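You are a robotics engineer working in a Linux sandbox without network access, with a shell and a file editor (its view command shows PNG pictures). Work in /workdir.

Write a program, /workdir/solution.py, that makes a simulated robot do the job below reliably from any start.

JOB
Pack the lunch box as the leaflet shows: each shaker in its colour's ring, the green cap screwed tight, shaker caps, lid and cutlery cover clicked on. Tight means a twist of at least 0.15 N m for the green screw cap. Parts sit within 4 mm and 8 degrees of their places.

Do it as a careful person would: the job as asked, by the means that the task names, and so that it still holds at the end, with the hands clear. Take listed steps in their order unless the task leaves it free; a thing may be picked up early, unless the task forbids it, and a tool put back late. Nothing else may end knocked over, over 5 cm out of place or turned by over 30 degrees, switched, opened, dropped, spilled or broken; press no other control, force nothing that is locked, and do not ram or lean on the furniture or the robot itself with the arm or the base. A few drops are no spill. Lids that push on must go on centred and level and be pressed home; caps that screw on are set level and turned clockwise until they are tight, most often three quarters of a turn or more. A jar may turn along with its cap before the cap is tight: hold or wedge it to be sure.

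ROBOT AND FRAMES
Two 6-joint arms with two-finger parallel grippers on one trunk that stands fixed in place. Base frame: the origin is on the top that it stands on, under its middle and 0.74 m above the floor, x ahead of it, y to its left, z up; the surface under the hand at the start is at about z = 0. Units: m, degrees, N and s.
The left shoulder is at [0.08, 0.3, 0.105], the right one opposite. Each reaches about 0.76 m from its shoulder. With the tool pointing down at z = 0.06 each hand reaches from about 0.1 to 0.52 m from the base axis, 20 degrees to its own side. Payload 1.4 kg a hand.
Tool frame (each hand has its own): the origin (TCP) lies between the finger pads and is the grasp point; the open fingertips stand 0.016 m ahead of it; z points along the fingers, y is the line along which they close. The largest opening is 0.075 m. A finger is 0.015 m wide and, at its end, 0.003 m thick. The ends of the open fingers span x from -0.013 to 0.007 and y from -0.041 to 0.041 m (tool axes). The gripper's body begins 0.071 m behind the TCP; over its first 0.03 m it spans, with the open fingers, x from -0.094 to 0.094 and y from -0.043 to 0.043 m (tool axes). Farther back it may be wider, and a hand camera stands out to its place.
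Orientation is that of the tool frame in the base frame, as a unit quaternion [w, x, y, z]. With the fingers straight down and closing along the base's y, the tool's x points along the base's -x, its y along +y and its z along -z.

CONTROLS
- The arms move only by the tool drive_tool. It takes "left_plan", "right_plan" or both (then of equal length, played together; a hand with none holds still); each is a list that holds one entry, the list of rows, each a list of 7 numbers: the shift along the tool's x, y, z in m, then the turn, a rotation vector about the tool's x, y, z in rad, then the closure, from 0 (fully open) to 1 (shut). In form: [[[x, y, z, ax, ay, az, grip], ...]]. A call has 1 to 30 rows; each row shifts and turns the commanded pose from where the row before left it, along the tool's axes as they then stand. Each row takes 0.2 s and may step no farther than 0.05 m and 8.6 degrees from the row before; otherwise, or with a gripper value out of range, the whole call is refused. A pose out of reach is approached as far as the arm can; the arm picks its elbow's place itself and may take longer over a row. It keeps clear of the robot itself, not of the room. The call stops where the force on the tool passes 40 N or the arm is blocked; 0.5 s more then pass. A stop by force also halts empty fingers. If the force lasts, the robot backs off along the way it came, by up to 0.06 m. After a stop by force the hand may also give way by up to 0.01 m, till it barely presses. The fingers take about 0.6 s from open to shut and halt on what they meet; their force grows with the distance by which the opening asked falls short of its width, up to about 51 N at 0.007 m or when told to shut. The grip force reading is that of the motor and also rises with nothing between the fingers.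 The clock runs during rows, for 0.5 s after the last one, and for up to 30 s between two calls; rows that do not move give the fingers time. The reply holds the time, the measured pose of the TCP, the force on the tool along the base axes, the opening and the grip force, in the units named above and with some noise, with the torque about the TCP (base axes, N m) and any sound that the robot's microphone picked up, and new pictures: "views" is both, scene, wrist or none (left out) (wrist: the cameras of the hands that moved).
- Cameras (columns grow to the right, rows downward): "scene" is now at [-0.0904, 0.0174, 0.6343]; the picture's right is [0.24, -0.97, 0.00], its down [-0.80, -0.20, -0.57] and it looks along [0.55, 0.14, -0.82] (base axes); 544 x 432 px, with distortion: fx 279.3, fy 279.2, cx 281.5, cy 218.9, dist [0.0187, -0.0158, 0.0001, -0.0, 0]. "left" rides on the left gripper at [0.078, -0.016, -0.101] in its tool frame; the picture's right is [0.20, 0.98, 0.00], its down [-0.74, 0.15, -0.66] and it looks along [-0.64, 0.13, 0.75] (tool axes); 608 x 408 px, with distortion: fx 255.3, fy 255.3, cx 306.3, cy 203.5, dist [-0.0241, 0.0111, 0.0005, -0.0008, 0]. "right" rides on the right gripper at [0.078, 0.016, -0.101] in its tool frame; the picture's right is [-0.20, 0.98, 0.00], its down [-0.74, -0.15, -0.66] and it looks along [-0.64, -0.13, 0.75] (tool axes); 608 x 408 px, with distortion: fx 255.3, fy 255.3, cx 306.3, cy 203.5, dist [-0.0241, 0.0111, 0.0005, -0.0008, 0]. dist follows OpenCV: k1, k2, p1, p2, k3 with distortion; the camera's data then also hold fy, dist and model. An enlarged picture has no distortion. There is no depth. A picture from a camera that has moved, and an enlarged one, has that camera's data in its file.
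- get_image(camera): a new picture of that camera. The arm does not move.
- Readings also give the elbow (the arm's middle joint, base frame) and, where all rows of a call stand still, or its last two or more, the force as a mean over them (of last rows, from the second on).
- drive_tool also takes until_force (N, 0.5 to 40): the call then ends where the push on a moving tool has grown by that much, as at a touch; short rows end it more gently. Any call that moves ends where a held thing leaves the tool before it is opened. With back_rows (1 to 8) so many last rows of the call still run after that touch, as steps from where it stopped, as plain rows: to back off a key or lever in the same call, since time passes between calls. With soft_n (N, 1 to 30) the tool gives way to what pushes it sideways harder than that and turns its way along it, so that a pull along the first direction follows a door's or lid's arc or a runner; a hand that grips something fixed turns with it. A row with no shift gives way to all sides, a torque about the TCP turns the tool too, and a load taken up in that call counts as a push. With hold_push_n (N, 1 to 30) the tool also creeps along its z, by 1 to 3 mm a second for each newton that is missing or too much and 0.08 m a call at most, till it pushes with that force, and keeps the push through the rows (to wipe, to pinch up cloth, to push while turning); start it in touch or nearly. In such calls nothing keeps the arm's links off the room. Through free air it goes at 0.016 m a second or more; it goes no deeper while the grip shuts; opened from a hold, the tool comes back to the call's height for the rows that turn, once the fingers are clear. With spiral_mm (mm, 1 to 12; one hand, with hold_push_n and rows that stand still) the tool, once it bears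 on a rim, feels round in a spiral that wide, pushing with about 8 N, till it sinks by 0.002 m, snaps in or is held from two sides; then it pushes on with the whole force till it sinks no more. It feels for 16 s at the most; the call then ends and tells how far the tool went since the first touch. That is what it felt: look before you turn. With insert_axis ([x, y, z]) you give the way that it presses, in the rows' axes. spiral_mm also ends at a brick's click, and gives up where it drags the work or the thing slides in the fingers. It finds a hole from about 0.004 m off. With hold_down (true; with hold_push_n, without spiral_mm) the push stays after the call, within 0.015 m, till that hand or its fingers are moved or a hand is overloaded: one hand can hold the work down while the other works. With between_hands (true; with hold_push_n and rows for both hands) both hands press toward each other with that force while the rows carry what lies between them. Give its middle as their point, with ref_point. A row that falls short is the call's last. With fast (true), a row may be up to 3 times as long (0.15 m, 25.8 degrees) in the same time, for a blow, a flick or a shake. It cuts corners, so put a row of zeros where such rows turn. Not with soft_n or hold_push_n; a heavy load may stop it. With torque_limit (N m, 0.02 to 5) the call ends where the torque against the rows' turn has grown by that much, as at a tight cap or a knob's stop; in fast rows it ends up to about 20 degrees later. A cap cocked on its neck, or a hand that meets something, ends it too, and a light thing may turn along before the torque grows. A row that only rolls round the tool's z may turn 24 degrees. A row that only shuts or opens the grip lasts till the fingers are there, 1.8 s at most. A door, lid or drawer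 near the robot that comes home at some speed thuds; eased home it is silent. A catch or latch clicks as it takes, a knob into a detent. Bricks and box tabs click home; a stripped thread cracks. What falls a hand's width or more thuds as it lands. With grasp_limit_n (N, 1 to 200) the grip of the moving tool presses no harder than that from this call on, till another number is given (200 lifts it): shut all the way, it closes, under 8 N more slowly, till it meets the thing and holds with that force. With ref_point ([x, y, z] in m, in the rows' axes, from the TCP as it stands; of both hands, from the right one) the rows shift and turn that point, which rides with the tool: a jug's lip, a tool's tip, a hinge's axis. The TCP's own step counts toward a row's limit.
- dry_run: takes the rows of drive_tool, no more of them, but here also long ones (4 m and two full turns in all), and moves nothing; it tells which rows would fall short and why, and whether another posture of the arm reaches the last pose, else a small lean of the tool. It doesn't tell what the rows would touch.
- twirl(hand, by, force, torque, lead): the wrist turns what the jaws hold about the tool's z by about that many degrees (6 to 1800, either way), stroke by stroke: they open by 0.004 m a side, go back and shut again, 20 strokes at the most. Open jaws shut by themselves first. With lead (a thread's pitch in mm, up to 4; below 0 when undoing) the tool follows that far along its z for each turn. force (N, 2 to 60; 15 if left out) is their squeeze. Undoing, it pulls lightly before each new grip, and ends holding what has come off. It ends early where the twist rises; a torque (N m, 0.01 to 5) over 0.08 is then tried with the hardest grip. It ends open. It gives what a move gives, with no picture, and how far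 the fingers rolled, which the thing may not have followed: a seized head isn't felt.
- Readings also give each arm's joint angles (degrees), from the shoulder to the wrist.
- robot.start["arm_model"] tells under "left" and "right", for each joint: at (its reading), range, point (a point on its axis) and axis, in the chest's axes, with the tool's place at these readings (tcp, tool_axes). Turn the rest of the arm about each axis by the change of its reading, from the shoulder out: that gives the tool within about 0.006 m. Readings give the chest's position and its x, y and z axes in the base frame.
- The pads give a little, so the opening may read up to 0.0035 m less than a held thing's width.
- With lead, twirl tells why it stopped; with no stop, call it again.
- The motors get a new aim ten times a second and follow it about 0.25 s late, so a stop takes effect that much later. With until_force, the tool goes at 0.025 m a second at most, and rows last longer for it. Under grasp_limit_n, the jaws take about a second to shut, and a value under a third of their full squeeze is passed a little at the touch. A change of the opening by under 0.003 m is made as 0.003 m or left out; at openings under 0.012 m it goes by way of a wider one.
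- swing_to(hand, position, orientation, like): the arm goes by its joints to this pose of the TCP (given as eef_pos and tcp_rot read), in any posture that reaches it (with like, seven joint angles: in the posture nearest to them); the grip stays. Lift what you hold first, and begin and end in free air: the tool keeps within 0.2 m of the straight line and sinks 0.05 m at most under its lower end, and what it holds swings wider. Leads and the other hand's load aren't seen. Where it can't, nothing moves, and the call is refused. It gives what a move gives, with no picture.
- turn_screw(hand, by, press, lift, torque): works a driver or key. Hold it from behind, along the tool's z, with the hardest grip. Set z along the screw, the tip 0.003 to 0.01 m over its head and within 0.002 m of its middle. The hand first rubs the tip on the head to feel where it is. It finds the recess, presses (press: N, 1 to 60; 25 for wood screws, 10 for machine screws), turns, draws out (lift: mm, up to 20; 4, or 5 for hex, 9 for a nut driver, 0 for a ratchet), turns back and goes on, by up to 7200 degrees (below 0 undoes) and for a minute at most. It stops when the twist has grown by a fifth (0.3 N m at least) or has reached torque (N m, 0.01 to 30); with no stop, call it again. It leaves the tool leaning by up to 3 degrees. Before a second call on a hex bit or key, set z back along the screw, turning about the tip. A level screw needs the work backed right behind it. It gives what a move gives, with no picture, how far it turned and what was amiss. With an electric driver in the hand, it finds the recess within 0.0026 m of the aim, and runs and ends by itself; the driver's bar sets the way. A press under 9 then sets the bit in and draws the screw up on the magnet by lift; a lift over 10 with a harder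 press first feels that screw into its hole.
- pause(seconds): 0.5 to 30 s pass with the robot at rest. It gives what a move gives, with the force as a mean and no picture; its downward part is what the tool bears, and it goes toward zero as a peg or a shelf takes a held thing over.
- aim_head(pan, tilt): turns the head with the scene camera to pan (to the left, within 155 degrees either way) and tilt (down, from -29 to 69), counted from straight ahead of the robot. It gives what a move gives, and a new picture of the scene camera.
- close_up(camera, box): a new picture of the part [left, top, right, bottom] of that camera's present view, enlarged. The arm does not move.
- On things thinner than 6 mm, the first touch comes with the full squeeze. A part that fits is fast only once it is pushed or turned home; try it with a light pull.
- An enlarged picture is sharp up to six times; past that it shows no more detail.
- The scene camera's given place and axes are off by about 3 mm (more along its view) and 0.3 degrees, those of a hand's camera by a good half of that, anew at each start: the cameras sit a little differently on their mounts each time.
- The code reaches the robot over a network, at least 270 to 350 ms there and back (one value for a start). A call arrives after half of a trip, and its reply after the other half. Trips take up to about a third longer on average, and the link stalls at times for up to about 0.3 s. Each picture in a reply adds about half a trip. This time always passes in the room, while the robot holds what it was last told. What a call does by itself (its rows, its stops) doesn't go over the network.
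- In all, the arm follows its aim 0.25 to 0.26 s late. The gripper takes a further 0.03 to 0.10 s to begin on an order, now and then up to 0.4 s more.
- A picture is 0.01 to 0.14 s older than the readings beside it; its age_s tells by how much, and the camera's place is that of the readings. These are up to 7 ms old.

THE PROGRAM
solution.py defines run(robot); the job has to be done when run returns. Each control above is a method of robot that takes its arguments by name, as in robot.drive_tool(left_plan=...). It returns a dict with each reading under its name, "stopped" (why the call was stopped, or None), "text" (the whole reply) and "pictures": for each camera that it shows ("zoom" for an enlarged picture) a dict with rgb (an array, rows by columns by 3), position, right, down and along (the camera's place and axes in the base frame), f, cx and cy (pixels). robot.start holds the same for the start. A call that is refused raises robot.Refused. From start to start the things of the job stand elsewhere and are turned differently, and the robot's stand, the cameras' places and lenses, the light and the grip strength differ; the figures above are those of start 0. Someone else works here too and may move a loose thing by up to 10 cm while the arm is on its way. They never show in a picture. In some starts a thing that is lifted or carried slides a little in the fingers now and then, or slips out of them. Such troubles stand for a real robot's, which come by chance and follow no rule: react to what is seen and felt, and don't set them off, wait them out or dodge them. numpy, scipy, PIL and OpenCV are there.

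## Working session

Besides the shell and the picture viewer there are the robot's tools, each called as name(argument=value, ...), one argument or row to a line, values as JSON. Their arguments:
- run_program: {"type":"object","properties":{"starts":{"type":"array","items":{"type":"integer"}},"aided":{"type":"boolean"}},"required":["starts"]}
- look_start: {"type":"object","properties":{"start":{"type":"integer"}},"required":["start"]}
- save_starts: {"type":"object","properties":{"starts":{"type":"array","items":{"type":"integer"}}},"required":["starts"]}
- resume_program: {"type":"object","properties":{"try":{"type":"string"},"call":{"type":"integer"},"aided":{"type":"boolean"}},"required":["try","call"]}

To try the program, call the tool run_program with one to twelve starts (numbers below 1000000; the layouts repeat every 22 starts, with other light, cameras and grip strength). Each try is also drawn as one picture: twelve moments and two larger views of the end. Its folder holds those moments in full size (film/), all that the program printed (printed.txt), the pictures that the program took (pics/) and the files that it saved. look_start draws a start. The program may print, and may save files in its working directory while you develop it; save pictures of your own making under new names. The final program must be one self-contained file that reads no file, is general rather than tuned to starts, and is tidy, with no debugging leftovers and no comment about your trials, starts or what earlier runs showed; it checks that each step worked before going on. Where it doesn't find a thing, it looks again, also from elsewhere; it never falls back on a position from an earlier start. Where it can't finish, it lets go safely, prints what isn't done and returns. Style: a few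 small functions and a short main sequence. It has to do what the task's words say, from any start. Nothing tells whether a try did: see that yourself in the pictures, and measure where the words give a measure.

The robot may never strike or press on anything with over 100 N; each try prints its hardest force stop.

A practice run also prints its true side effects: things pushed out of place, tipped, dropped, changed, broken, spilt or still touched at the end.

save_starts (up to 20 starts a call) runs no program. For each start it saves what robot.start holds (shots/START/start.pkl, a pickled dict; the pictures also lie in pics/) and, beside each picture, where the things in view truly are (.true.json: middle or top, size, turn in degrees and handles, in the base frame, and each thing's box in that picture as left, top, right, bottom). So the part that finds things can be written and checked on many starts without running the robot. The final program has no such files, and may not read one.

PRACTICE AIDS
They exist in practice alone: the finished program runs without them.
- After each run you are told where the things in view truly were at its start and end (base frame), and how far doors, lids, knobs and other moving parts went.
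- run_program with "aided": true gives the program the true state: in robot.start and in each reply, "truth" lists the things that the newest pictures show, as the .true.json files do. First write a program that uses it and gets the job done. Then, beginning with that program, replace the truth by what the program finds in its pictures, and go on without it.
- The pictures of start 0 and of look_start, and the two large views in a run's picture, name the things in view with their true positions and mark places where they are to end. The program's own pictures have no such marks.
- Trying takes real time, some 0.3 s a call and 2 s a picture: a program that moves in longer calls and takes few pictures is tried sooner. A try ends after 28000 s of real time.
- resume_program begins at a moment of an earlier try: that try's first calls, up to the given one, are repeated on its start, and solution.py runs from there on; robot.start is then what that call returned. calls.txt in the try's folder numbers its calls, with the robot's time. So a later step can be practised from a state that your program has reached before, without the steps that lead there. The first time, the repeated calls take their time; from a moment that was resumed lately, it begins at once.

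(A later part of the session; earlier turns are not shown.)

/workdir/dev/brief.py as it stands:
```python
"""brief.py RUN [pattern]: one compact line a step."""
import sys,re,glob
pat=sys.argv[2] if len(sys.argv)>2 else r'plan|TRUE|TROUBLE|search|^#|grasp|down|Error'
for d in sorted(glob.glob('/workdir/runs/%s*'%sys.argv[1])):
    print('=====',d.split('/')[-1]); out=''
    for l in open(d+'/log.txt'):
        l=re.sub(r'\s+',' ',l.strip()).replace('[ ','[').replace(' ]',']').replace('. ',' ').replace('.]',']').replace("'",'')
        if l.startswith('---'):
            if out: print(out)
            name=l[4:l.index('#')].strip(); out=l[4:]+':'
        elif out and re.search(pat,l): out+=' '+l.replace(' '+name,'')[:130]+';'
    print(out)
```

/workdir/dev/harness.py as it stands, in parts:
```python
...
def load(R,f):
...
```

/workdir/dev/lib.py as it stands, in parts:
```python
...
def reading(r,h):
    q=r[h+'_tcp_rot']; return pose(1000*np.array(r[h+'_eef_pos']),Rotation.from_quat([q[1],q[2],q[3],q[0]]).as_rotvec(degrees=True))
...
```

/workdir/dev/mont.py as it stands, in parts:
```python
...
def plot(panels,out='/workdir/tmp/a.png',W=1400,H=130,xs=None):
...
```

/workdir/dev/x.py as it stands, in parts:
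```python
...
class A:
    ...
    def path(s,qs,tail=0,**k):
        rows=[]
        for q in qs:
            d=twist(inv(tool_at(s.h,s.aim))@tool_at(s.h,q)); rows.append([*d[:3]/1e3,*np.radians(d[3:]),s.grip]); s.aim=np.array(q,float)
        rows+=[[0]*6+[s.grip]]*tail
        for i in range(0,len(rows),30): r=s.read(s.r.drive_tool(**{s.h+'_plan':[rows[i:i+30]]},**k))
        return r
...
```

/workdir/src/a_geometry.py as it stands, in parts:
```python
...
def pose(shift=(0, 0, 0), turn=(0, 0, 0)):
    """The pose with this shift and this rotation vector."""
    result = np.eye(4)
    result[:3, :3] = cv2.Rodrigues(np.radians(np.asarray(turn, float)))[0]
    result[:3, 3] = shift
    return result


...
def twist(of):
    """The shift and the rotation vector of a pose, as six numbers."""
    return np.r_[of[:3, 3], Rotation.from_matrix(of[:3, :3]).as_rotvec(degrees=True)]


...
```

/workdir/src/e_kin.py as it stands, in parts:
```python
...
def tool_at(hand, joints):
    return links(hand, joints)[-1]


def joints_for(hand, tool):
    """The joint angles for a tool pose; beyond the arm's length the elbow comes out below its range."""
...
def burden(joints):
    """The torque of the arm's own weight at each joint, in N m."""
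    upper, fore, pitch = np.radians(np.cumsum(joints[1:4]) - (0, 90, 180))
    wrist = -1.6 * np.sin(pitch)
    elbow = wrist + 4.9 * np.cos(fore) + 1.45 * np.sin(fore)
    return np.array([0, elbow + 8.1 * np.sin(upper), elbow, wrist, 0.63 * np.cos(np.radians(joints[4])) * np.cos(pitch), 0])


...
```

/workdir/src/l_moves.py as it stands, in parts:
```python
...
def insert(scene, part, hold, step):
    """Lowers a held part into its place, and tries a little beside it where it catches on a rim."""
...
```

```bash
cd /workdir; ls runs; ls runs/018_start1; ls shots | head -30
```

```text
002_start1
003_start0
004_start0
005_start0
006_start0
007_start0
007_start4
007_start8
008_start1
008_start12
008_start13
008_start14
008_start16
008_start18
008_start2
008_start3
008_start5
008_start6
008_start7
008_start9
009_start0
009_start4
009_start8
010_start8
011_start8
012_start0
012_start1
012_start16
012_start2
012_start4
013_start1
014_start1
014_start5
014_start9
015_start1
015_start5
016_start9
017_start9
018_start1
018_start18
018_start7
018_start9
calls.txt
ck_calibrated.pkl
ck_frittata_1.pkl
ck_frittata_2.pkl
ck_long_divider.pkl
ck_short_divider.pkl
film
film.png
fits
kept.pkl
lags.pkl
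log.pkl
log.txt
pics
printed.txt
solution.py
0
1
10
11
12
13
14
15
16
17
18
19
2
3
4
5
6
7
8
9
```

```bash
cd /workdir; python3 dev/brief.py 018 'TRUE|TROUBLE|^#'; grep -h checkpoint runs/018_start7/log.txt | tail -5; ls runs/017_start9
```

```text
===== 018_start1
long divider # 79: TRUE [-0.1 -1 4 180] tilt 0 top 40;
short divider # 107: TRUE [0 0 4 -90] tilt 0 top 40;
frittata 1 # 135: TROUBLE the fingers missed the; TRUE [400.7 118.2 0 -28] tilt 0 top 30;
frittata 2 # 145: TRUE [-29.9 -35.5 4 -89] tilt 0 top 34;
ice pack # 165: #175 STOP stopped in row 5 (left hand): the held thing left the tool; the commanded pose is now the measured one; #175 stopped in row 5 (left hand): the held thing left the tool; the commanded pose is now the measured one; TROUBLE the left arm was stopped: stopped in row 5 (left hand): the held thing left the tool; the commanded pose is now the measur;
===== 018_start18
long divider # 80: TRUE [0 -0 4 180] tilt 0 top 40;
short divider # 113: TRUE [0 -1 4 -90] tilt 0 top 40;
frittata 1 # 143: TRUE [-84.4 -37.5 4 -179] tilt 0 top 34;
frittata 2 # 187: TRUE [-28.3 -38.5 4 -178] tilt 0 top 34;
ice pack # 211: TRUE [-54.6 34.1 4 180] tilt 0 top 40;
tomato 1 # 235: TROUBLE there is no clear way for the left arm;
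===== 018_start7
long divider # 77: TRUE [1 0 4 0] tilt 0 top 40;
short divider # 107: TRUE [0 -0 4 90] tilt 0 top 40;
frittata 1 # 134: TRUE [-83.4 -37.5 4 -89] tilt 0 top 34;
frittata 2 # 155: TROUBLE the fingers missed the; TRUE [142.7 133.5 0 131] tilt 13 top 39;
ice pack # 165: TRUE [-56.6 36 4 -1] tilt 0 top 40;
tomato 1 # 188: TRUE [32.7 -39.4 7 97] tilt 1 top 32;
tomato 2 # 208: TRUE [56.6 -36 0 138] tilt 18 top 32;
tomato 3 # 232: TRUE [89.7 -37.4 0 -30] tilt 13 top 32;
pepper shaker # 258: TROUBLE the does not go into its place;
===== 018_start9
long divider # 77: TRUE [1 -1 4 0] tilt 0 top 40;
short divider # 109: TRUE [0 0 4 90] tilt 0 top 40;
frittata 1 # 138: TRUE [-80 -36 4 90] tilt 0 top 34;
frittata 2 # 163: TRUE [-29 -38 4 0] tilt 0 top 34;
ice pack # 190: TRUE [-54 34 4 0] tilt 0 top 40;
tomato 1 # 236: TRUE [23 -38 3 -173] tilt 5 top 29;
tomato 2 # 264: TRUE [41 -52 -2 -62] tilt 34 top 34;
tomato 3 # 294: TRUE [89 -38 -1 114] tilt 93 top 32;
pepper shaker # 324: TROUBLE the is not where it was; TRUE None;
salt shaker # 329: TRUE [67 36 4 78] tilt 0 top 47;
pot # 361: #375 STOP stopped in row 5 (left hand): the held thing left the tool; the commanded pose is now the measured one; #375 stopped in row 5 (left hand): the held thing left the tool; the commanded pose is now the measured one; TROUBLE the left arm was stopped: stopped in row 5 (left hand): the held thing left the tool; the commanded pose is now the measur;
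== checkpoint frittata 2 call 165 t 406.7 cpu 39
== checkpoint ice pack call 188 t 451.1 cpu 39
== checkpoint tomato 1 call 208 t 497.2 cpu 40
== checkpoint tomato 2 call 232 t 549.4 cpu 41
== checkpoint tomato 3 call 258 t 603.6 cpu 43
calls.txt
ck_frittata_1.pkl
ck_frittata_2.pkl
ck_ice_pack.pkl
ck_long_divider.pkl
ck_pepper_shaker.pkl
ck_pot.pkl
ck_salt_shaker.pkl
ck_short_divider.pkl
ck_tomato_1.pkl
ck_tomato_2.pkl
ck_tomato_3.pkl
film
film.png
fits
log.pkl
log.txt
pics
printed.txt
solution.py
```

View /workdir/start0/pics/000_scene.png

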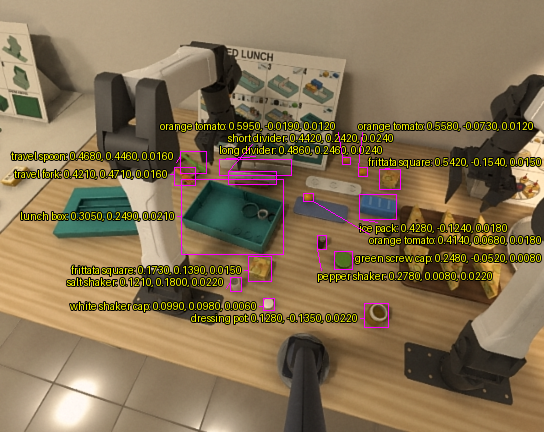

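```bash
cd /workdir; cat > tmp/lag1.py <<'E'
import sys; sys.path.insert(0,'/workdir/dev')
from lib import *
for d in ('018_start7','018_start9'):
    L=pickle.load(open(f'runs/{d}/lags.pkl','rb'))
    print(d,len(L))
    for n,h,b,a,aim,goal,sense,bias,push,rows in L:
        if 232<=n<=262 and d=='018_start7':
            print(n,h[0],rows,'moved',(a-b).round(1),'lag',(aim-a).round(2),'err',(a-goal).round(2),'s',sense.astype(int),'b',bias.round(1),push)
E
python3 tmp/lag1.py; sed -n '/--- tomato 3/,$p' runs/018_start7/log.txt
```

```text
018_start7 269
233 r 23 moved [-28.6  31.8 -49.   44.3  27.5 -66.4] lag [ 0.26 -0.49 -1.89  0.01  0.82  0.35] err [ 0.14 -0.36  2.69 -0.76 -0.22  0.17] s [ 1 -1  1 -1  1  1] b [0. 0. 0. 0. 0. 0.] 0
235 r 2 moved [ 0.  -0.   0.  -0.7  0.1  0. ] lag [ 0.26 -0.46 -1.91  0.72  0.71  0.35] err [ 0.14 -0.39  2.71 -1.47 -0.11  0.17] s [ 1 -1  1 -1  1  1] b [0. 0. 0. 0. 0. 0.] 0
236 r 6 moved [ 0.1 -0.1  0.1  0.4 -0.3 -0. ] lag [ 0.34 -0.99 -0.95 -0.18  1.06  0.54] err [ 0.06  0.14  1.75 -0.57 -0.46 -0.02] s [ 1 -1  1 -1  1  1] b [0. 0. 0. 0. 0. 0.] 0
237 r 6 moved [ 0.1  0.2 -1.5  0.8  0.4  0.3] lag [ 0.17 -1.21  0.24 -0.68  0.87  0.29] err [ 0.2   0.29  0.26  0.22 -0.04  0.24] s [ 1 -1  1 -1  1  1] b [-0.  -0.1 -0.3  0.3  0.2  0. ] 0
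238 r 6 moved [-0.3 -0.3  1.  -1.   0.  -0.1] lag [ 0.32 -1.01 -0.87  0.17  0.87  0.32] err [-0.05 -0.05  1.24 -0.74 -0.02  0.09] s [ 1 -1  1 -1  1  1] b [-0.1 -0.2 -0.4  0.2  0.2 -0.1] 0
239 r 6 moved [-0.   0.1 -0.5  0.4 -0.2 -0.1] lag [ 0.37 -1.12 -0.7   0.06  1.12  0.41] err [-0.08  0.08  0.77 -0.33 -0.26 -0.05] s [ 1 -1  1 -1  1  1] b [-0.1 -0.2 -0.7  0.5  0.3 -0.2] 0
240 r 6 moved [ 0.2 -0.2  0.2 -0.2  0.3  0.1] lag [ 0.2  -0.93 -1.24  0.39  0.93  0.33] err [ 0.13 -0.15  1.01 -0.5   0.06  0.06] s [ 1 -1  1 -1  1  1] b [-0.1 -0.2 -1.   0.6  0.4 -0.1] 0
241 r 6 moved [-0.4  0.1 -0.9  0.9 -0.2 -0.3] lag [ 0.49 -0.95 -0.63 -0.26  1.13  0.55] err [-0.22 -0.06  0.1   0.4  -0.17 -0.19] s [ 1 -1  1 -1  1  1] b [-0.1 -0.2 -1.3  0.9  0.4 -0.2] 0
242 r 4 moved [ 0.3 -0.6  7.4 -7.4  0.3  0.1] lag [ 0.28 -0.86 -0.19 -0.44  0.96  0.58] err [ 0.09 -0.12 -0.38  0.38  0.08 -0.13] s [ 1 -1  1 -1  1  1] b [-0.  -0.1 -1.4  0.7  0.4 -0.1] 0
243 r 3 moved [-0.  -0.   0.7 -1.1 -0.1  0.1] lag [ 0.3  -0.82 -0.07 -0.2   1.03  0.5 ] err [ 0.08 -0.15 -0.51  0.14  0.02 -0.04] s [ 1 -1  1 -1  1  1] b [-0.  -0.1 -1.4  0.7  0.4 -0.1] 0
244 r 4 moved [ 0.  -0.   0.5 -0.6  0.1  0. ] lag [ 0.27 -0.77  0.01 -0.25  0.94  0.46] err [ 0.11 -0.21 -0.59  0.19  0.1  -0.01] s [ 1 -1  1 -1  1  1] b [-0.  -0.1 -1.4  0.7  0.4 -0.1] 0
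245 r 2 moved [ 0.1  0.   0.1 -0.1  0.1  0.2] lag [ 0.22 -0.81 -0.11 -0.18  0.87  0.26] err [ 0.16 -0.16 -0.47  0.12  0.18  0.19] s [ 1 -1  1 -1  1  1] b [-0.  -0.1 -1.4  0.7  0.4 -0.1] 0
246 r 5 moved [ 0.   0.6 -7.5  7.8  0.4 -0.1] lag [ 0.19  0.8  -3.58  2.37  0.5   0.33] err [ 0.19 -0.08  1.4  -0.93  0.55  0.13] s [ 1  1 -1  1  1  1] b [-0.  -0.1 -1.4  0.7  0.4 -0.1] 0
247 r 23 moved [ 35.9 -10.6  14.1  -3.4  -1.6  81.9] lag [ 0.21 -1.21  0.69 -0.79  0.84  0.27] err [ 0.19  0.36  0.11  0.04 -0.24  0.25] s [ 1 -1  1 -1  1  1] b [0. 0. 0. 0. 0. 0.] 0
250 r 10 moved [ 0.1  2.7 -3.8  3.8  0.8 -0.3] lag [ 0.3  -1.34  0.11 -0.26  0.86  0.4 ] err [ 0.1   0.49  0.69 -0.49 -0.26  0.12] s [ 1 -1  1 -1  1  1] b [0. 0. 0. 0. 0. 0.] 0
251 r 6 moved [-0.1 -0.  -0.6  0.4  0.1 -0.1] lag [ 0.35 -1.58  0.39 -0.38  0.92  0.43] err [-0.    0.49  0.11 -0.12 -0.19  0.03] s [ 1 -1  1 -1  1  1] b [-0.  -0.2 -0.3  0.2  0.1 -0.1] 0
252 r 15 moved [ 0.4 -0.3  8.8 -9.3  0.3  0.2] lag [-0.02  0.59  0.94 -0.68  0.61  0.21] err [ 0.37  0.01 -0.44  0.18  0.12  0.25] s [ 1  1  1 -1  1  1] b [-0.  -0.2 -0.3  0.2  0.1 -0.1] 0
253 r 5 moved [-0.  -0.1  1.8 -1.7  0.  -0. ] lag [ 0.01  0.85  0.25 -0.25  0.6   0.24] err [ 0.35 -0.25  0.25 -0.26  0.13  0.22] s [ 1  1  1 -1  1  1] b [-0.  -0.2 -0.3  0.2  0.1 -0.1] 0
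254 r 2 moved [-0.  -0.   0.1 -0.1 -0.1 -0.1] lag [ 0.    0.05 -0.07  0.05  0.11  0.09] err [-0.   -0.05  0.07 -0.05 -0.11 -0.09] s [0 0 0 0 0 0] b [0. 0. 0. 0. 0. 0.] 0
255 r 2 moved [-0.  -0.   0.  -0.  -0.   0.1] lag [ 0.01  0.07 -0.11  0.07  0.11  0.01] err [-0.01 -0.07  0.11 -0.07 -0.11 -0.01] s [0 0 0 0 0 0] b [0. 0. 0. 0. 0. 0.] 0
256 r 6 moved [ -0.    0.3 -10.1  10.1   0.1  -0.2] lag [ 0.03  0.27 -1.07  1.39  0.06  0.19] err [-0.03  0.58  0.27 -0.64 -0.06 -0.19] s [ 0  1 -1  1  0  0] b [0. 0. 0. 0. 0. 0.] 0
257 r 6 moved [ 0.4 -0.   0.   0.3 -0.2  0.4] lag [ 0.06 -1.39  0.5  -0.42  0.89  0.35] err [ 0.34  0.54  0.3  -0.33 -0.29  0.17] s [ 1 -1  1 -1  1  1] b [0. 0. 0. 0. 0. 0.] 0
259 r 19 moved [-53.2  15.5 -29.8   0.2  -1.3  21.6] lag [ 0.37  1.09 -3.84  1.35  0.78  0.58] err [ 0.03 -1.94  4.64 -2.1  -0.18 -0.06] s [ 1 -1  1 -1  1  1] b [0. 0. 0. 0. 0. 0.] 0
261 r 2 moved [ 0.   0.3 -0.6  0.3  0.   0.3] lag [ 0.33  0.83 -3.28  1.06  0.75  0.31] err [ 0.07 -1.68  4.08 -1.81 -0.15  0.21] s [ 1 -1  1 -1  1  1] b [0. 0. 0. 0. 0. 0.] 0
262 r 10 moved [ 0.3 -1.3  4.7 -2.4  0.1 -0. ] lag [ 0.15 -0.16 -3.39  1.23  0.66  0.47] err [ 0.25 -0.69  4.19 -1.98 -0.06  0.05] s [ 1 -1  1 -1  1  1] b [0. 0. 0. 0. 0. 0.] 0
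018_start9 291
--- tomato 3 # 232
plan tomato 3 7.9 ('right', 0) None 5.1 0.8
  locate tomato 3 1.0 58 [-1.9  0.5 -0.1 -0.  -0.  -0. ]
  grasp tomato 3 [-0.2 -1.9 -0.6  0.4  0.3  0. ] opening 22.0 24
  in hand tomato 3 0.9 236 [-1.2 -0.1  1.7  0.5 -2.5  0.4]
  locate box 0.76 482 [ 0.8  0.2  0.3  0.1 -0.  -0. ]
    at [ 2.3  1.4  7.7 -0.2 -0.2  0.1]
  down [ 1.3  1.7  0.6 -0.2 -0.2  0.1]
  locate box 0.81 465 [ 0.1 -0.   0.4  0.   0.  -0.1]
  verify tomato 3 0.95 39 [-0.7  0.7  0.6 -0.1 -0.  -0. ]
  TRUE [ 89.7 -37.4   0.  -30. ] tilt 13 top 32
== checkpoint tomato 3 call 258 t 603.6 cpu 43
--- pepper shaker # 258
plan pepper shaker 7.5 ('right', 12) None 1.4 4.9
  locate pepper shaker 0.9 125 [-2.6  0.7 -0.2 -0.  -0.   0. ]
  grasp pepper shaker [ 9.4  1.9 12.6  0.1  2.6  0.2] opening 18.5 20
  in hand pepper shaker 0.98 174 [-3.3  0.3  4.9 -0.3 -2.3 -0. ]
  locate box 0.78 510 [-0.1  0.1 -0.2 -0.1 -0.   0.1]
    at [ 0.1  2.1 27.  -0.8 -0.7 -0.1]
  down [ 0.4  2.3 26.3 -1.3 -1.3 -0.1]
  in hand pepper shaker 0.98 177 [-0.2 -0.3  1.2  0.3 -1.3  0. ]
  locate box 0.82 490 [-0.  -0.1 -0.4 -0.  -0.   0. ]
    at [ 0.1  1.9 26.  -0.8 -0.6  0.1]
  down [ 0.7  2.  25.5 -1.6 -1.5  0.1]
  in hand pepper shaker 0.97 175 [ 1.1  0.4 -0.6  0.3 -1.2 -0.2]
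  locate box 0.8 465 [-0.4  0.1  0.2 -0.  -0.   0.1]
    at [ 0.5  1.1 26.1 -0.8 -0.7 -0.1]
  down [ 0.7  1.4 25.6 -1.2 -1.1 -0. ]
  in hand pepper shaker 0.97 174 [-0.8 -0.3 -0.4  0.3 -0.2 -0. ]
  locate box 0.81 483 [ 0.2  0.1 -0.2 -0.1 -0.   0. ]
    at [-0.4  1.4 26.2 -1.  -0.4  0. ]
  down [-0.3  1.1 25.7 -1.5 -1.1 -0.1]
  in hand pepper shaker 0.96 174 [ 0.7  0.3  0.6 -0.2  0.  -0.1]
  locate box 0.78 469 [-0.1 -0.  -0.1  0.  -0.   0.1]
    at [-0.1  1.  26.1 -0.9 -0.6 -0.1]
  down [ 0.3  1.2 25.6 -1.7 -1.4 -0. ]
  in hand pepper shaker 0.98 174 [ 0.2 -0.2 -0.3 -0.   0.1  0.1]
  locate box 0.79 454 [ 0.1  0.2  0.2 -0.   0.  -0. ]
    at [-0.4  1.2 26.1 -0.5 -0.3 -0.3]
  down [-0.1  1.9 25.4 -1.1 -1.1 -0.1]
TROUBLE the pepper shaker does not go into its place
```

```bash
cd /workdir; cat > tmp/lag2.py <<'E'
import sys,glob; sys.path.insert(0,'/workdir/dev')
from lib import *
rows=[]
for d in sorted(glob.glob('runs/018*')):
    for n,h,b,a,aim,goal,sense,bias,push,nr in pickle.load(open(d+'/lags.pkl','rb')):
        rows.append((d[-2:],n,h,b,a,aim,goal,sense,bias,push,nr))
for r in sorted(rows,key=lambda r:r[5][2])[:60:2]:
    d,n,h,b,a,aim,goal,sense,bias,push,nr=r
    print(d,n,h[0],'aim',aim.round(1),'lag',(aim-a).round(1),'s',sense[1:4].astype(int),'tcp',(tool_at(h,aim)-tool_at(h,a))[:3,3].round(1))
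A=np.array([r[5] for r in rows]); Lg=np.array([r[5]-r[4] for r in rows]); S=np.array([r[7] for r in rows])
plot([[Lg[:,k]-S[:,k]*LAG[k]] for k in range(6)],xs=[A[:,2]]*6)
E
python3 tmp/lag2.py
```

```text
18 73 r aim [61.7 61.5 17.5 64.1 78.8 33.9] lag [ 0.5  0.2  1.2 -0.2  0.6  0.8] s [-1  1 -1] tcp [-4.   1.  -9.1]
t7 53 r aim [ 17.   56.2  19.3  76.  113.7 -80.3] lag [ 0.3 -0.2 -0.8 -0.6  0.7  0.7] s [-1  1 -1] tcp [1.6 1.7 8.5]
t7 259 r aim [ 9.3 58.3 25.4 85.2 89.6 -6.8] lag [ 0.4  1.1 -3.8  1.3  0.8  0.6] s [-1  1 -1] tcp [4.5 2.  7.2]
t7 41 l aim [ 46.7  59.2  25.5  71.7 109.9 -64.5] lag [ 0.1 -0.1 -0.1 -0.4  1.2 -0. ] s [-1  1 -1] tcp [2.  0.4 3.6]
t7 271 r aim [ 9.4 59.2 26.6 86.2 90.  -6.6] lag [ 0.1  3.5 -7.9  4.7  0.4  0.2] s [ 1 -1  1] tcp [ 2.  -0.2  4.8]
t7 267 r aim [ 9.4 57.2 28.5 84.4 89.9 -6.6] lag [ 0.4  1.1 -3.8  1.5  1.   0.6] s [-1  1 -1] tcp [4.1 1.7 7.2]
t7 265 r aim [ 9.4 56.8 29.1 83.9 89.9 -6.7] lag [ 0.3  0.5 -3.4  0.9  0.7  0.6] s [-1  1 -1] tcp [ 6.1  1.5 10.6]
t1 3 l aim [-145.4   50.8   29.2   80.8   90.6   -0.5] lag [-0.5  2.3 -4.3  0.8 -0.2 -0.4] s [ 1 -1  1] tcp [-9.3  1.7  0.9]
t1 6 r aim [-145.4   50.8   29.2   80.8   90.6   -0.5] lag [-0.1  0.6 -1.   0.   0.4 -0.4] s [ 1 -1  1] tcp [-3.3  0.2 -0.6]
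18 3 l aim [-145.4   50.8   29.2   80.8   90.6   -0.5] lag [-0.2  1.3 -1.8  0.9  0.8  0.6] s [ 1 -1  1] tcp [-3.  -2.3 -2.4]
18 6 r aim [-145.4   50.8   29.2   80.8   90.6   -0.5] lag [-0.3  3.1 -5.8  3.1  0.4  0.3] s [ 1 -1  1] tcp [-4.4  1.1  0.3]
t7 3 l aim [-145.4   50.8   29.2   80.8   90.6   -0.5] lag [-0.  -0.8  1.6 -0.8  0.5  0.8] s [ 1 -1  1] tcp [ 0.2 -1.2 -0.4]
t7 6 r aim [-145.4   50.8   29.2   80.8   90.6   -0.5] lag [-0.2  2.3 -4.7  2.6  0.6  0.7] s [ 1 -1  1] tcp [-3.5  1.6  1.6]
t9 3 l aim [-145.4   50.8   29.2   80.8   90.6   -0.5] lag [ 0.   2.  -3.7  2.1  0.6  0.7] s [ 1 -1  1] tcp [-1.6 -0.  -0.4]
t9 6 r aim [-145.4   50.8   29.2   80.8   90.6   -0.5] lag [-0.4  1.9 -2.9  0.  -0.6 -0.5] s [ 1 -1  1] tcp [-8.1 -2.6 -2.2]
t7 263 r aim [ 9.3 56.3 29.7 83.3 89.7 -6.7] lag [ 0.3  0.1 -3.1  1.   0.8  0.5] s [-1  1 -1] tcp [ 4.9  1.2 12.4]
t1 72 r aim [ 56.   51.3  32.2  76.5 107.2 -22.9] lag [ 0.1 -1.2 -1.  -0.4  0.8  0.4] s [-1  1 -1] tcp [ 2.4  2.6 15.5]
t9 66 r aim [ 56.   51.3  32.2  76.5 107.2 -22.9] lag [ 0.6 -0.8 -1.4  0.4  1.   0.5] s [-1  1 -1] tcp [-1.4  3.4 14.1]
t1 136 l aim [ 59.5  52.7  35.9  68.6 103.8  37.9] lag [ 0.3 -0.2 -0.1 -0.6  0.9  0.5] s [-1  1 -1] tcp [ 1.2 -2.7  2.9]
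t1 37 l aim [-23.   48.3  36.3  81.3  94.6 -49.4] lag [ 0.4 -1.7  0.9 -1.1  0.9  0.6] s [-1  1 -1] tcp [ 2.  -0.7 10.8]
t1 140 l aim [ 59.3  52.3  36.6  67.8 103.8  37.1] lag [ 0.4 -1.2  1.  -1.3  1.1  0.7] s [-1  1 -1] tcp [ 1.  -2.9  6.6]
t7 165 l aim [40.7 53.1 39.2 77.1 90.2 -4.7] lag [0.4 0.7 0.8 0.1 0.3 0.7] s [ 1 -1  1] tcp [-4.6 -0.  -9.4]
t7 160 l aim [40.7 51.4 40.8 75.6 90.2 -4.7] lag [ 0.5 -1.8  1.4 -1.5  0.6  0.8] s [-1  1 -1] tcp [-0.  -4.3  8.6]
t7 158 l aim [41.1 51.6 41.2 75.5 89.4 -8. ] lag [ 0.5 -1.3  1.7 -1.5  0.3  0.7] s [-1  1 -1] tcp [-1.4 -3.7  2.8]
t9 327 r aim [30.8 53.7 43.5 32.9 90.9  2.5] lag [ 4.2  2.4 -1.2 -3.1 -0.1 -0.4] s [-1  1 -1] tcp [-10.1  47.5  -9.1]
t7 31 l aim [-29.3  42.6  43.5  74.   78.  -55.5] lag [ 0.5 -2.2  1.5 -1.4  0.4  0.9] s [-1  1 -1] tcp [ 1.7 -3.2 11.8]
t9 143 l aim [46.6 49.9 43.7 75.2 93.4 11.5] lag [ 0.6 -0.6  0.3 -1.2  1.   0.8] s [-1  1 -1] tcp [ 1.1 -5.1  3.6]
t7 268 r aim [ 9.4 53.4 44.7 72.4 90.  -6.6] lag [ 0.1 -0.7 -2.   0.1  0.4  0.2] s [-1  1 -1] tcp [ 8.2  0.9 14.4]
t9 139 l aim [46.6 49.3 45.2 74.3 93.2 11.4] lag [ 0.7 -0.1 -1.1 -0.1  0.9  0.9] s [-1  1 -1] tcp [ 0.4 -5.9  5.5]
t9 41 l aim [-23.1  38.5  45.8  82.8 114.4  40.8] lag [ 0.4 -1.8  1.8 -1.6  0.8  0.4] s [-1  1 -1] tcp [ 1.4 -0.9  6.3]
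```

View /workdir/tmp/a.png

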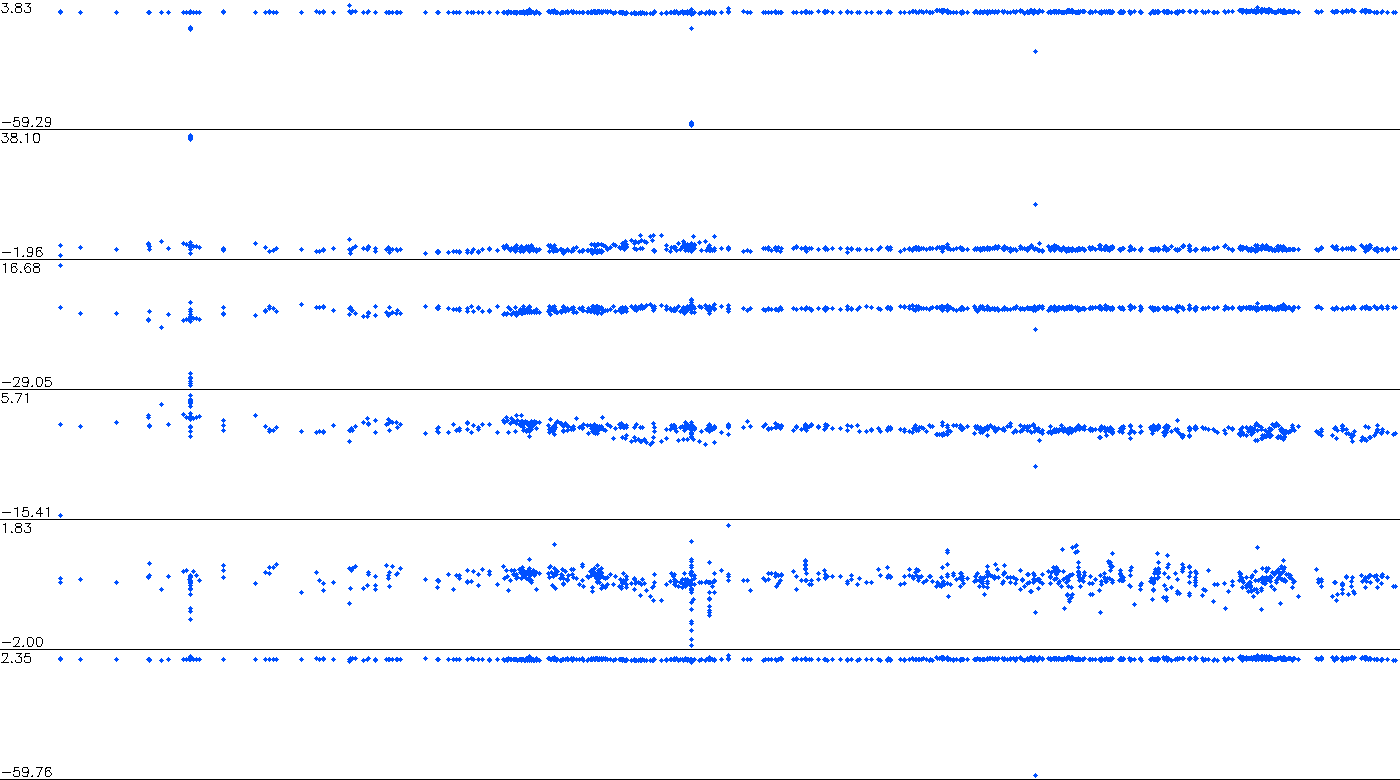

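```bash
cd /workdir; cat > tmp/lag3.py <<'E'
import sys,glob; sys.path.insert(0,'/workdir/dev')
from lib import *
for d in sorted(glob.glob('runs/018*')):
    L=pickle.load(open(d+'/lags.pkl','rb'))
    log=pickle.load(open(d+'/log.pkl','rb'))
    for hand in ('left','right'):
        sw=[n for n,name,k,r in log if name=='swing_to' and k['hand']==hand]
        end=sw[1] if len(sw)>1 else 1e9
        R=[r for r in L if r[1]==hand and r[9]<30 and r[8]==0 and r[0]<end and abs(r[4]-r[3]).max()<8 and abs(r[3]-r[2]).max()>1 and (r[6]!=0).all()]
        if len(R)<12: continue
        def res(p,R=R):
            D=pose(p[:3],p[3:6]); 
            return np.array([joints_for(hand,D@tool_at(hand,r[4]))-r[3]-r[6]*p[6:12] for r in R])
        p0=np.r_[np.zeros(6),LAG]
        s=least_squares(lambda p:np.r_[res(p).ravel()/.2,(p[6:]-LAG)/.2],p0,loss='cauchy')
        mad=lambda x:(1.48*np.median(abs(x),0)).round(2)
        print(d[-2:],hand,len(R),'D',s.x[:6].round(2),'LAG',s.x[6:].round(2),'before',mad(res(p0)),'after',mad(res(s.x)))
        n,name,k,r=log[sw[0]-1]
        print('    swing: reached-asked',twist(reading(r,hand)@inv(pose(1000*np.array(k['position']),Rotation.from_quat(np.roll(k['orientation'],-1)).as_rotvec(degrees=True)))).round(2))
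print(r['text'])
E
python3 tmp/lag3.py
```

```text
t1 left 58 D [ 0.95  0.27 -0.85 -0.12  0.06  0.  ] LAG [0.23 1.12 0.86 1.07 0.64 0.46] before [0.23 0.44 0.24 0.31 0.27 0.29] after [0.21 0.28 0.28 0.3  0.17 0.24]
    swing: reached-asked [ 0.25 -0.3  -0.8   0.   -0.11  0.  ]
t1 right 12 D [-1.36  0.06  0.28 -0.01  0.29 -0.02] LAG [0.11 1.02 0.6  0.6  0.57 0.54] before [0.48 0.39 0.79 0.5  0.34 0.15] after [0.18 0.27 0.95 0.2  0.14 0.14]
    swing: reached-asked [ 0.36  0.46 -0.21  0.11 -0.12 -0.  ]
18 left 67 D [ 0.39 -1.11  1.28 -0.06 -0.01  0.09] LAG [0.39 0.91 0.82 1.05 0.73 0.62] before [0.2  0.37 0.49 0.84 0.29 0.28] after [0.19 0.36 0.31 0.41 0.31 0.24]
    swing: reached-asked [ 0.1 -0.3  0.   0.   0.  -0. ]
18 right 21 D [ 0.07  1.29  0.16  0.03  0.24 -0.19] LAG [0.44 1.12 0.9  0.8  0.58 0.73] before [0.21 0.49 0.39 0.3  0.25 0.25] after [0.12 0.37 0.27 0.16 0.12 0.2 ]
    swing: reached-asked [ 0.35  0.3  -0.8  -0.   -0.11 -0.  ]
t7 left 63 D [ 0.97  1.09  0.21  0.12  0.12 -0.1 ] LAG [0.41 1.02 0.77 0.98 0.66 0.6 ] before [0.24 0.54 0.6  0.71 0.16 0.48] after [0.16 0.35 0.31 0.23 0.2  0.2 ]
    swing: reached-asked [-0.  -0.3  0.   0.   0.  -0. ]
t7 right 68 D [-2.27  0.6  -3.15  0.05  0.26 -0.04] LAG [0.28 1.27 1.35 1.41 0.54 0.49] before [0.3  0.45 1.15 0.97 0.28 0.32] after [0.17 0.38 0.6  0.39 0.23 0.18]
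    swing: reached-asked [ 0.1  0.3  0.  -0.   0.   0. ]
t9 left 109 D [-1.45  1.83  2.56 -0.1   0.3  -0.08] LAG [0.45 1.13 0.81 0.87 0.55 0.59] before [0.31 0.56 0.4  0.71 0.36 0.46] after [0.33 0.44 0.36 0.6  0.24 0.37]
    swing: reached-asked [-0.59  0.5  -0.   -0.   -0.   -0.11]
t9 right 20 D [ 1.5  -0.45 -1.27  0.08 -0.03 -0.08] LAG [0.32 0.89 0.98 0.85 0.74 0.34] before [0.31 0.28 0.64 0.57 0.41 0.2 ] after [0.16 0.32 0.19 0.28 0.26 0.2 ]
    swing: reached-asked [-0.   0.2  0.  -0.   0.   0. ]
time: 10.8
left_eef_pos: [-0.3472, 0.5785, 0.1395]
left_tcp_rot: [-0.05, 0.937, -0.302, -0.171]
left_contact_force: [3.8, -2.3, -1.8]
left_moment: [0.02, 0.02, -0.01]
left_opening: 0.075
left_grasp_force: 0.1
left_joint angles: [-145.5, 49.3, 0.0, 30.4, 79.9, 90.0, -1.2]
left_elbow: [-0.1211, 0.4249, 0.2769]
right_eef_pos: [0.3974, -0.2938, 0.1244]
right_tcp_rot: [-0.007, 0.002, 1.0, 0.006]
right_contact_force: [0.4, 0.2, 0.8]
right_moment: [0.0, 0.01, -0.02]
right_opening: 0.075
right_grasp_force: 0.0
right_joint angles: [0.6, 25.4, 0.0, 73.7, 81.7, 89.3, 0.7]
right_elbow: [0.193, -0.2991, 0.343]
chest position: [-0.0, -0.0001, 0.105]
chest axes: [[1.0, 0.0, 0.0], [0.0, 1.0, 0.0], [0.0, 0.0, 1.0]]
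head pan, tilt: [25.9, 59.5]
```

```bash
cd /workdir; cat > tmp/lag4.py <<'E'
import sys,glob; sys.path.insert(0,'/workdir/dev')
from lib import *
P=[];X=[]
for d,hand in (('018_start7','right'),('018_start9','left')):
    L=pickle.load(open('runs/'+d+'/lags.pkl','rb'))
    R=[r for r in L if r[1]==hand and r[9]<30 and r[8]==0 and abs(r[4]-r[3]).max()<8 and abs(r[3]-r[2]).max()>.3 and (r[6]!=0).all()]
    E=np.array([r[4]-r[3]-r[6]*LAG for r in R])
    T=np.array([(tool_at(hand,r[3]+r[6]*LAG)-tool_at(hand,r[4]))[:3,3] for r in R])
    el=np.array([r[4][2] for r in R])
    P+=[[np.clip(E[:,k],-2.5,2.5) for k in (1,2,3)],[np.clip(T[:,k],-8,8) for k in range(3)],[el]]; X+=[np.array([r[0] for r in R])]*3
plot(P,xs=X,H=150)
E
python3 tmp/lag4.py
```

```text
(no output)
```

View /workdir/tmp/a.png

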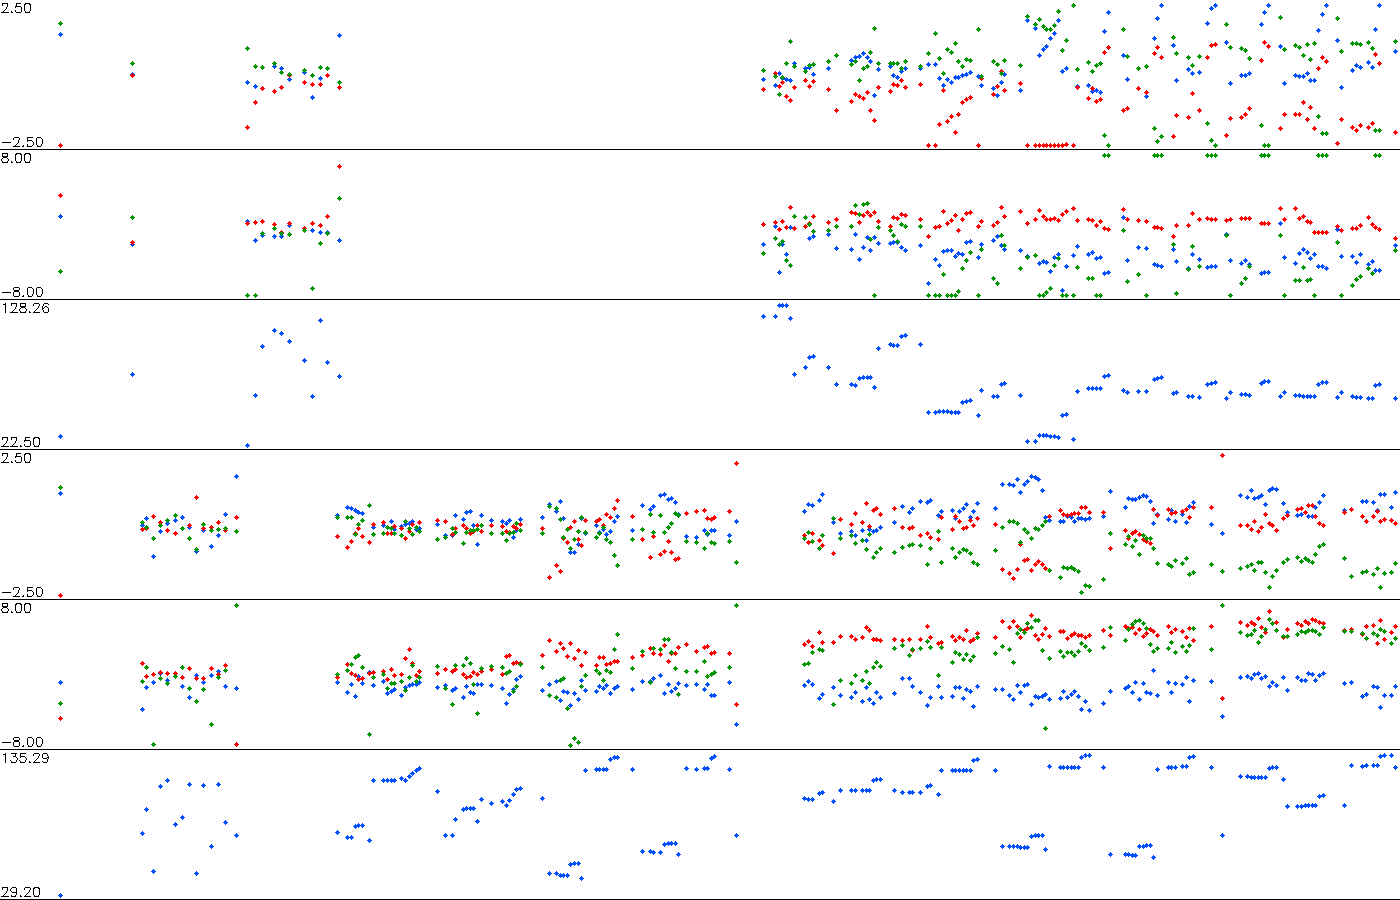

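```bash
cd /workdir; cat > tmp/lag5.py <<'E'
import sys,glob; sys.path.insert(0,'/workdir/dev')
from lib import *
for d,hand in (('018_start7','right'),('018_start9','left'),('018_start18','left')):
    log=pickle.load(open('runs/'+d+'/log.pkl','rb'))
    L={r[0]:r for r in pickle.load(open('runs/'+d+'/lags.pkl','rb')) if r[1]==hand}
    print(d)
    for name,rnd in (('exact',lambda r:r),('3',lambda r:np.round(r,3)),('4',lambda r:np.round(r,4)),('5',lambda r:np.round(r,5))):
        T=None; out=[]
        for n,nm,k,r in log:
            if nm=='swing_to' and k['hand']==hand: T=pose(1000*np.array(k['position']),Rotation.from_quat(np.roll(k['orientation'],-1)).as_rotvec(degrees=True))
            if nm=='drive_tool' and hand+'_plan' in k:
                for row in k[hand+'_plan'][0]:
                    row=rnd(np.array(row)); T=T@pose(1000*row[:3],np.degrees(row[3:6]))
                q=L[n]
                if q[9]<30 and q[8]==0 and abs(q[4]-q[3]).max()<5 and abs(q[3]-q[2]).max()>.3 and (q[6]!=0).all(): out.append((tool_at(hand,q[3]+q[6]*LAG)-T)[:3,3])
        out=np.array(out); print(name,[np.median(c,0).round(1) for c in np.array_split(out,5)])
E
python3 tmp/lag5.py; sed -n 200,203p runs/018_start9/calls.txt | cut -c1-600
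```

```text
018_start7
exact [array([-1.1,  0.2, -1. ]), array([-2.8,  0.7, -1.4]), array([-3.4,  0.6, -6.1]), array([-4.4,  0.5, -2.2]), array([-3.8, -0.1, -5. ])]
3 [array([ 1.7,  3.3, -8.1]), array([ -4.3,  -4. , -12.3]), array([-11.9,   3.9, -13.5]), array([-12.4, -14. , -11.7]), array([ -7.7, -36. ,  -6. ])]
4 [array([-1.1, -0.1, -0.7]), array([-2. ,  0.1,  0.3]), array([-1.7, -0.6, -5. ]), array([-1.9, -1. , -0.7]), array([-1.3, -0.9, -2.5])]
5 [array([-1.2,  0.1, -1.1]), array([-3. ,  0.7, -1.5]), array([-3.6,  0.5, -6.1]), array([-4.5,  0.5, -2.2]), array([-3.8, -0.1, -5.1])]
018_start9
exact [array([-1.2,  0.2, -0.3]), array([-1.5,  2. ,  0.3]), array([-2. ,  4. ,  1.4]), array([-2.1,  4.8,  3.3]), array([-0.8,  5.5,  4.8])]
3 [array([-7.4,  5.6, -7. ]), array([-24.2,  13.5,  -2.8]), array([-38.2,   8.6, -15.1]), array([-39.1,  -1.4, -24.3]), array([-40.6,   2.3, -13.3])]
4 [array([-0.5, -0.1, -0.9]), array([-0.5,  0.2, -1. ]), array([-0.8,  0.7, -1. ]), array([-0.9,  0.6,  0.4]), array([-0.8,  0.8, -0.1])]
5 [array([-1.2,  0.2, -0.2]), array([-1.6,  2. ,  0.4]), array([-2.1,  4. ,  1.5]), array([-2.1,  4.8,  3.3]), array([-0.7,  5.7,  4.7])]
018_start18
exact [array([-0.5,  0.3, -0.5]), array([-1.4, -0.2,  1.5]), array([-1.5, -0.3,  1.9]), array([-1.5, -0. ,  1.3]), array([-0.4, -1.6,  1.4])]
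3 [array([-1.4, -2.4, -5.8]), array([-12. ,   3.6,  -7. ]), array([-12.6,   6.9, -13.4]), array([-19.2,   5.3, -11.3]), array([-30.5,   4.5,  -7.6])]
4 [array([-0.8,  0.4, -2.2]), array([-1.1,  0.2, -1.1]), array([-1.3, -0. , -1.1]), array([-1.5,  0.1, -2.3]), array([-1.5, -0.4, -0.7])]
5 [array([-0.4,  0.3, -0.4]), array([-1.2, -0.1,  1.6]), array([-1.3, -0.3,  2.1]), array([-1.3,  0.1,  1.4]), array([-0.1, -1.5,  1.6])]
200 481.0 s drive_tool
201 481.4 s close_up
202 483.2 s drive_tool
203 484.8 s drive_tool
```

```bash
cd /workdir; cat > tmp/lag6.py <<'E'
import sys,glob; sys.path.insert(0,'/workdir/dev')
from lib import *
D=[]
for d in sorted(glob.glob('runs/018*')):
  log=pickle.load(open(d+'/log.pkl','rb'))
  for hand in SIDE:
    L={r[0]:r for r in pickle.load(open(d+'/lags.pkl','rb')) if r[1]==hand}
    T=None
    for n,nm,k,r in log:
        if nm=='swing_to' and k['hand']==hand: T=pose(1000*np.round(k['position'],4),Rotation.from_quat(np.roll(np.round(k['orientation'],4),-1)).as_rotvec(degrees=True))
        if nm=='drive_tool' and hand+'_plan' in k:
            path=[joints_for(hand,T)]
            for row in k[hand+'_plan'][0]:
                row=np.round(row,4); T=T@pose(1000*row[:3],np.degrees(row[3:6])); path.append(joints_for(hand,T))
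            q=L[n]
            D.append(dict(run=d[-2:],n=n,hand=hand,path=np.array(path),before=q[2],after=q[3],sense=q[6],push=q[8],stopped=bool(r['stopped']) or 'out of reach' in r['text'],force=r[hand+'_contact_force']))
pickle.dump(D,open('tmp/lagD.pkl','wb'))
R=[q for q in D if not q['stopped'] and q['push']==0 and len(q['path'])<31 and (q['sense']!=0).all() and abs(q['path'][-1]-q['after']).max()<4 and not(q['run']=='t7' and q['n']>266)]
print(len(R))
lag=np.array([q['path'][-1]-q['after'] for q in R]); S=np.array([q['sense'] for q in R]); B=np.array([burden(q['after']) for q in R])
mv=np.array([abs(q['path'][-1]-q['path'][max(-len(q['path']),-5)]) for q in R]); last=np.array([abs(q['path'][-1]-q['path'][-2]) for q in R])
plot([[lag[:,k]] for k in range(6)],xs=[B[:,k]+(np.random.rand(len(B)) if k in(0,5) else 0) for k in range(6)])
for k in range(6):
    m=mv[:,k]>.8
    for s in (-1,1):
        mm=m&(S[:,k]==s)
        if mm.sum()>5: print(k,s,mm.sum(),np.median(lag[mm,k]).round(2),(1.48*np.median(abs(lag[mm,k]-np.median(lag[mm,k])))).round(2), np.polyfit(B[mm,k],lag[mm,k],1).round(3) if k in(1,2,3) else '')
E
python3 tmp/lag6.py
```

```text
641
0 -1 28 -0.3 0.21 
0 1 339 0.5 0.15 
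1 -1 99 -1.27 0.36 [-0.04 -0.85]
1 1 297 0.85 0.32 [0.07 0.44]
2 -1 43 -1.35 0.4 [-0.91  3.23]
2 1 431 0.61 0.28 [-0.19  1.52]
3 -1 461 -0.76 0.26 [-0.07 -0.75]
3 1 40 1.15 0.5 [0.29 1.09]
4 1 325 0.84 0.17 
5 -1 10 -0.44 0.15 
5 1 331 0.73 0.17 
```

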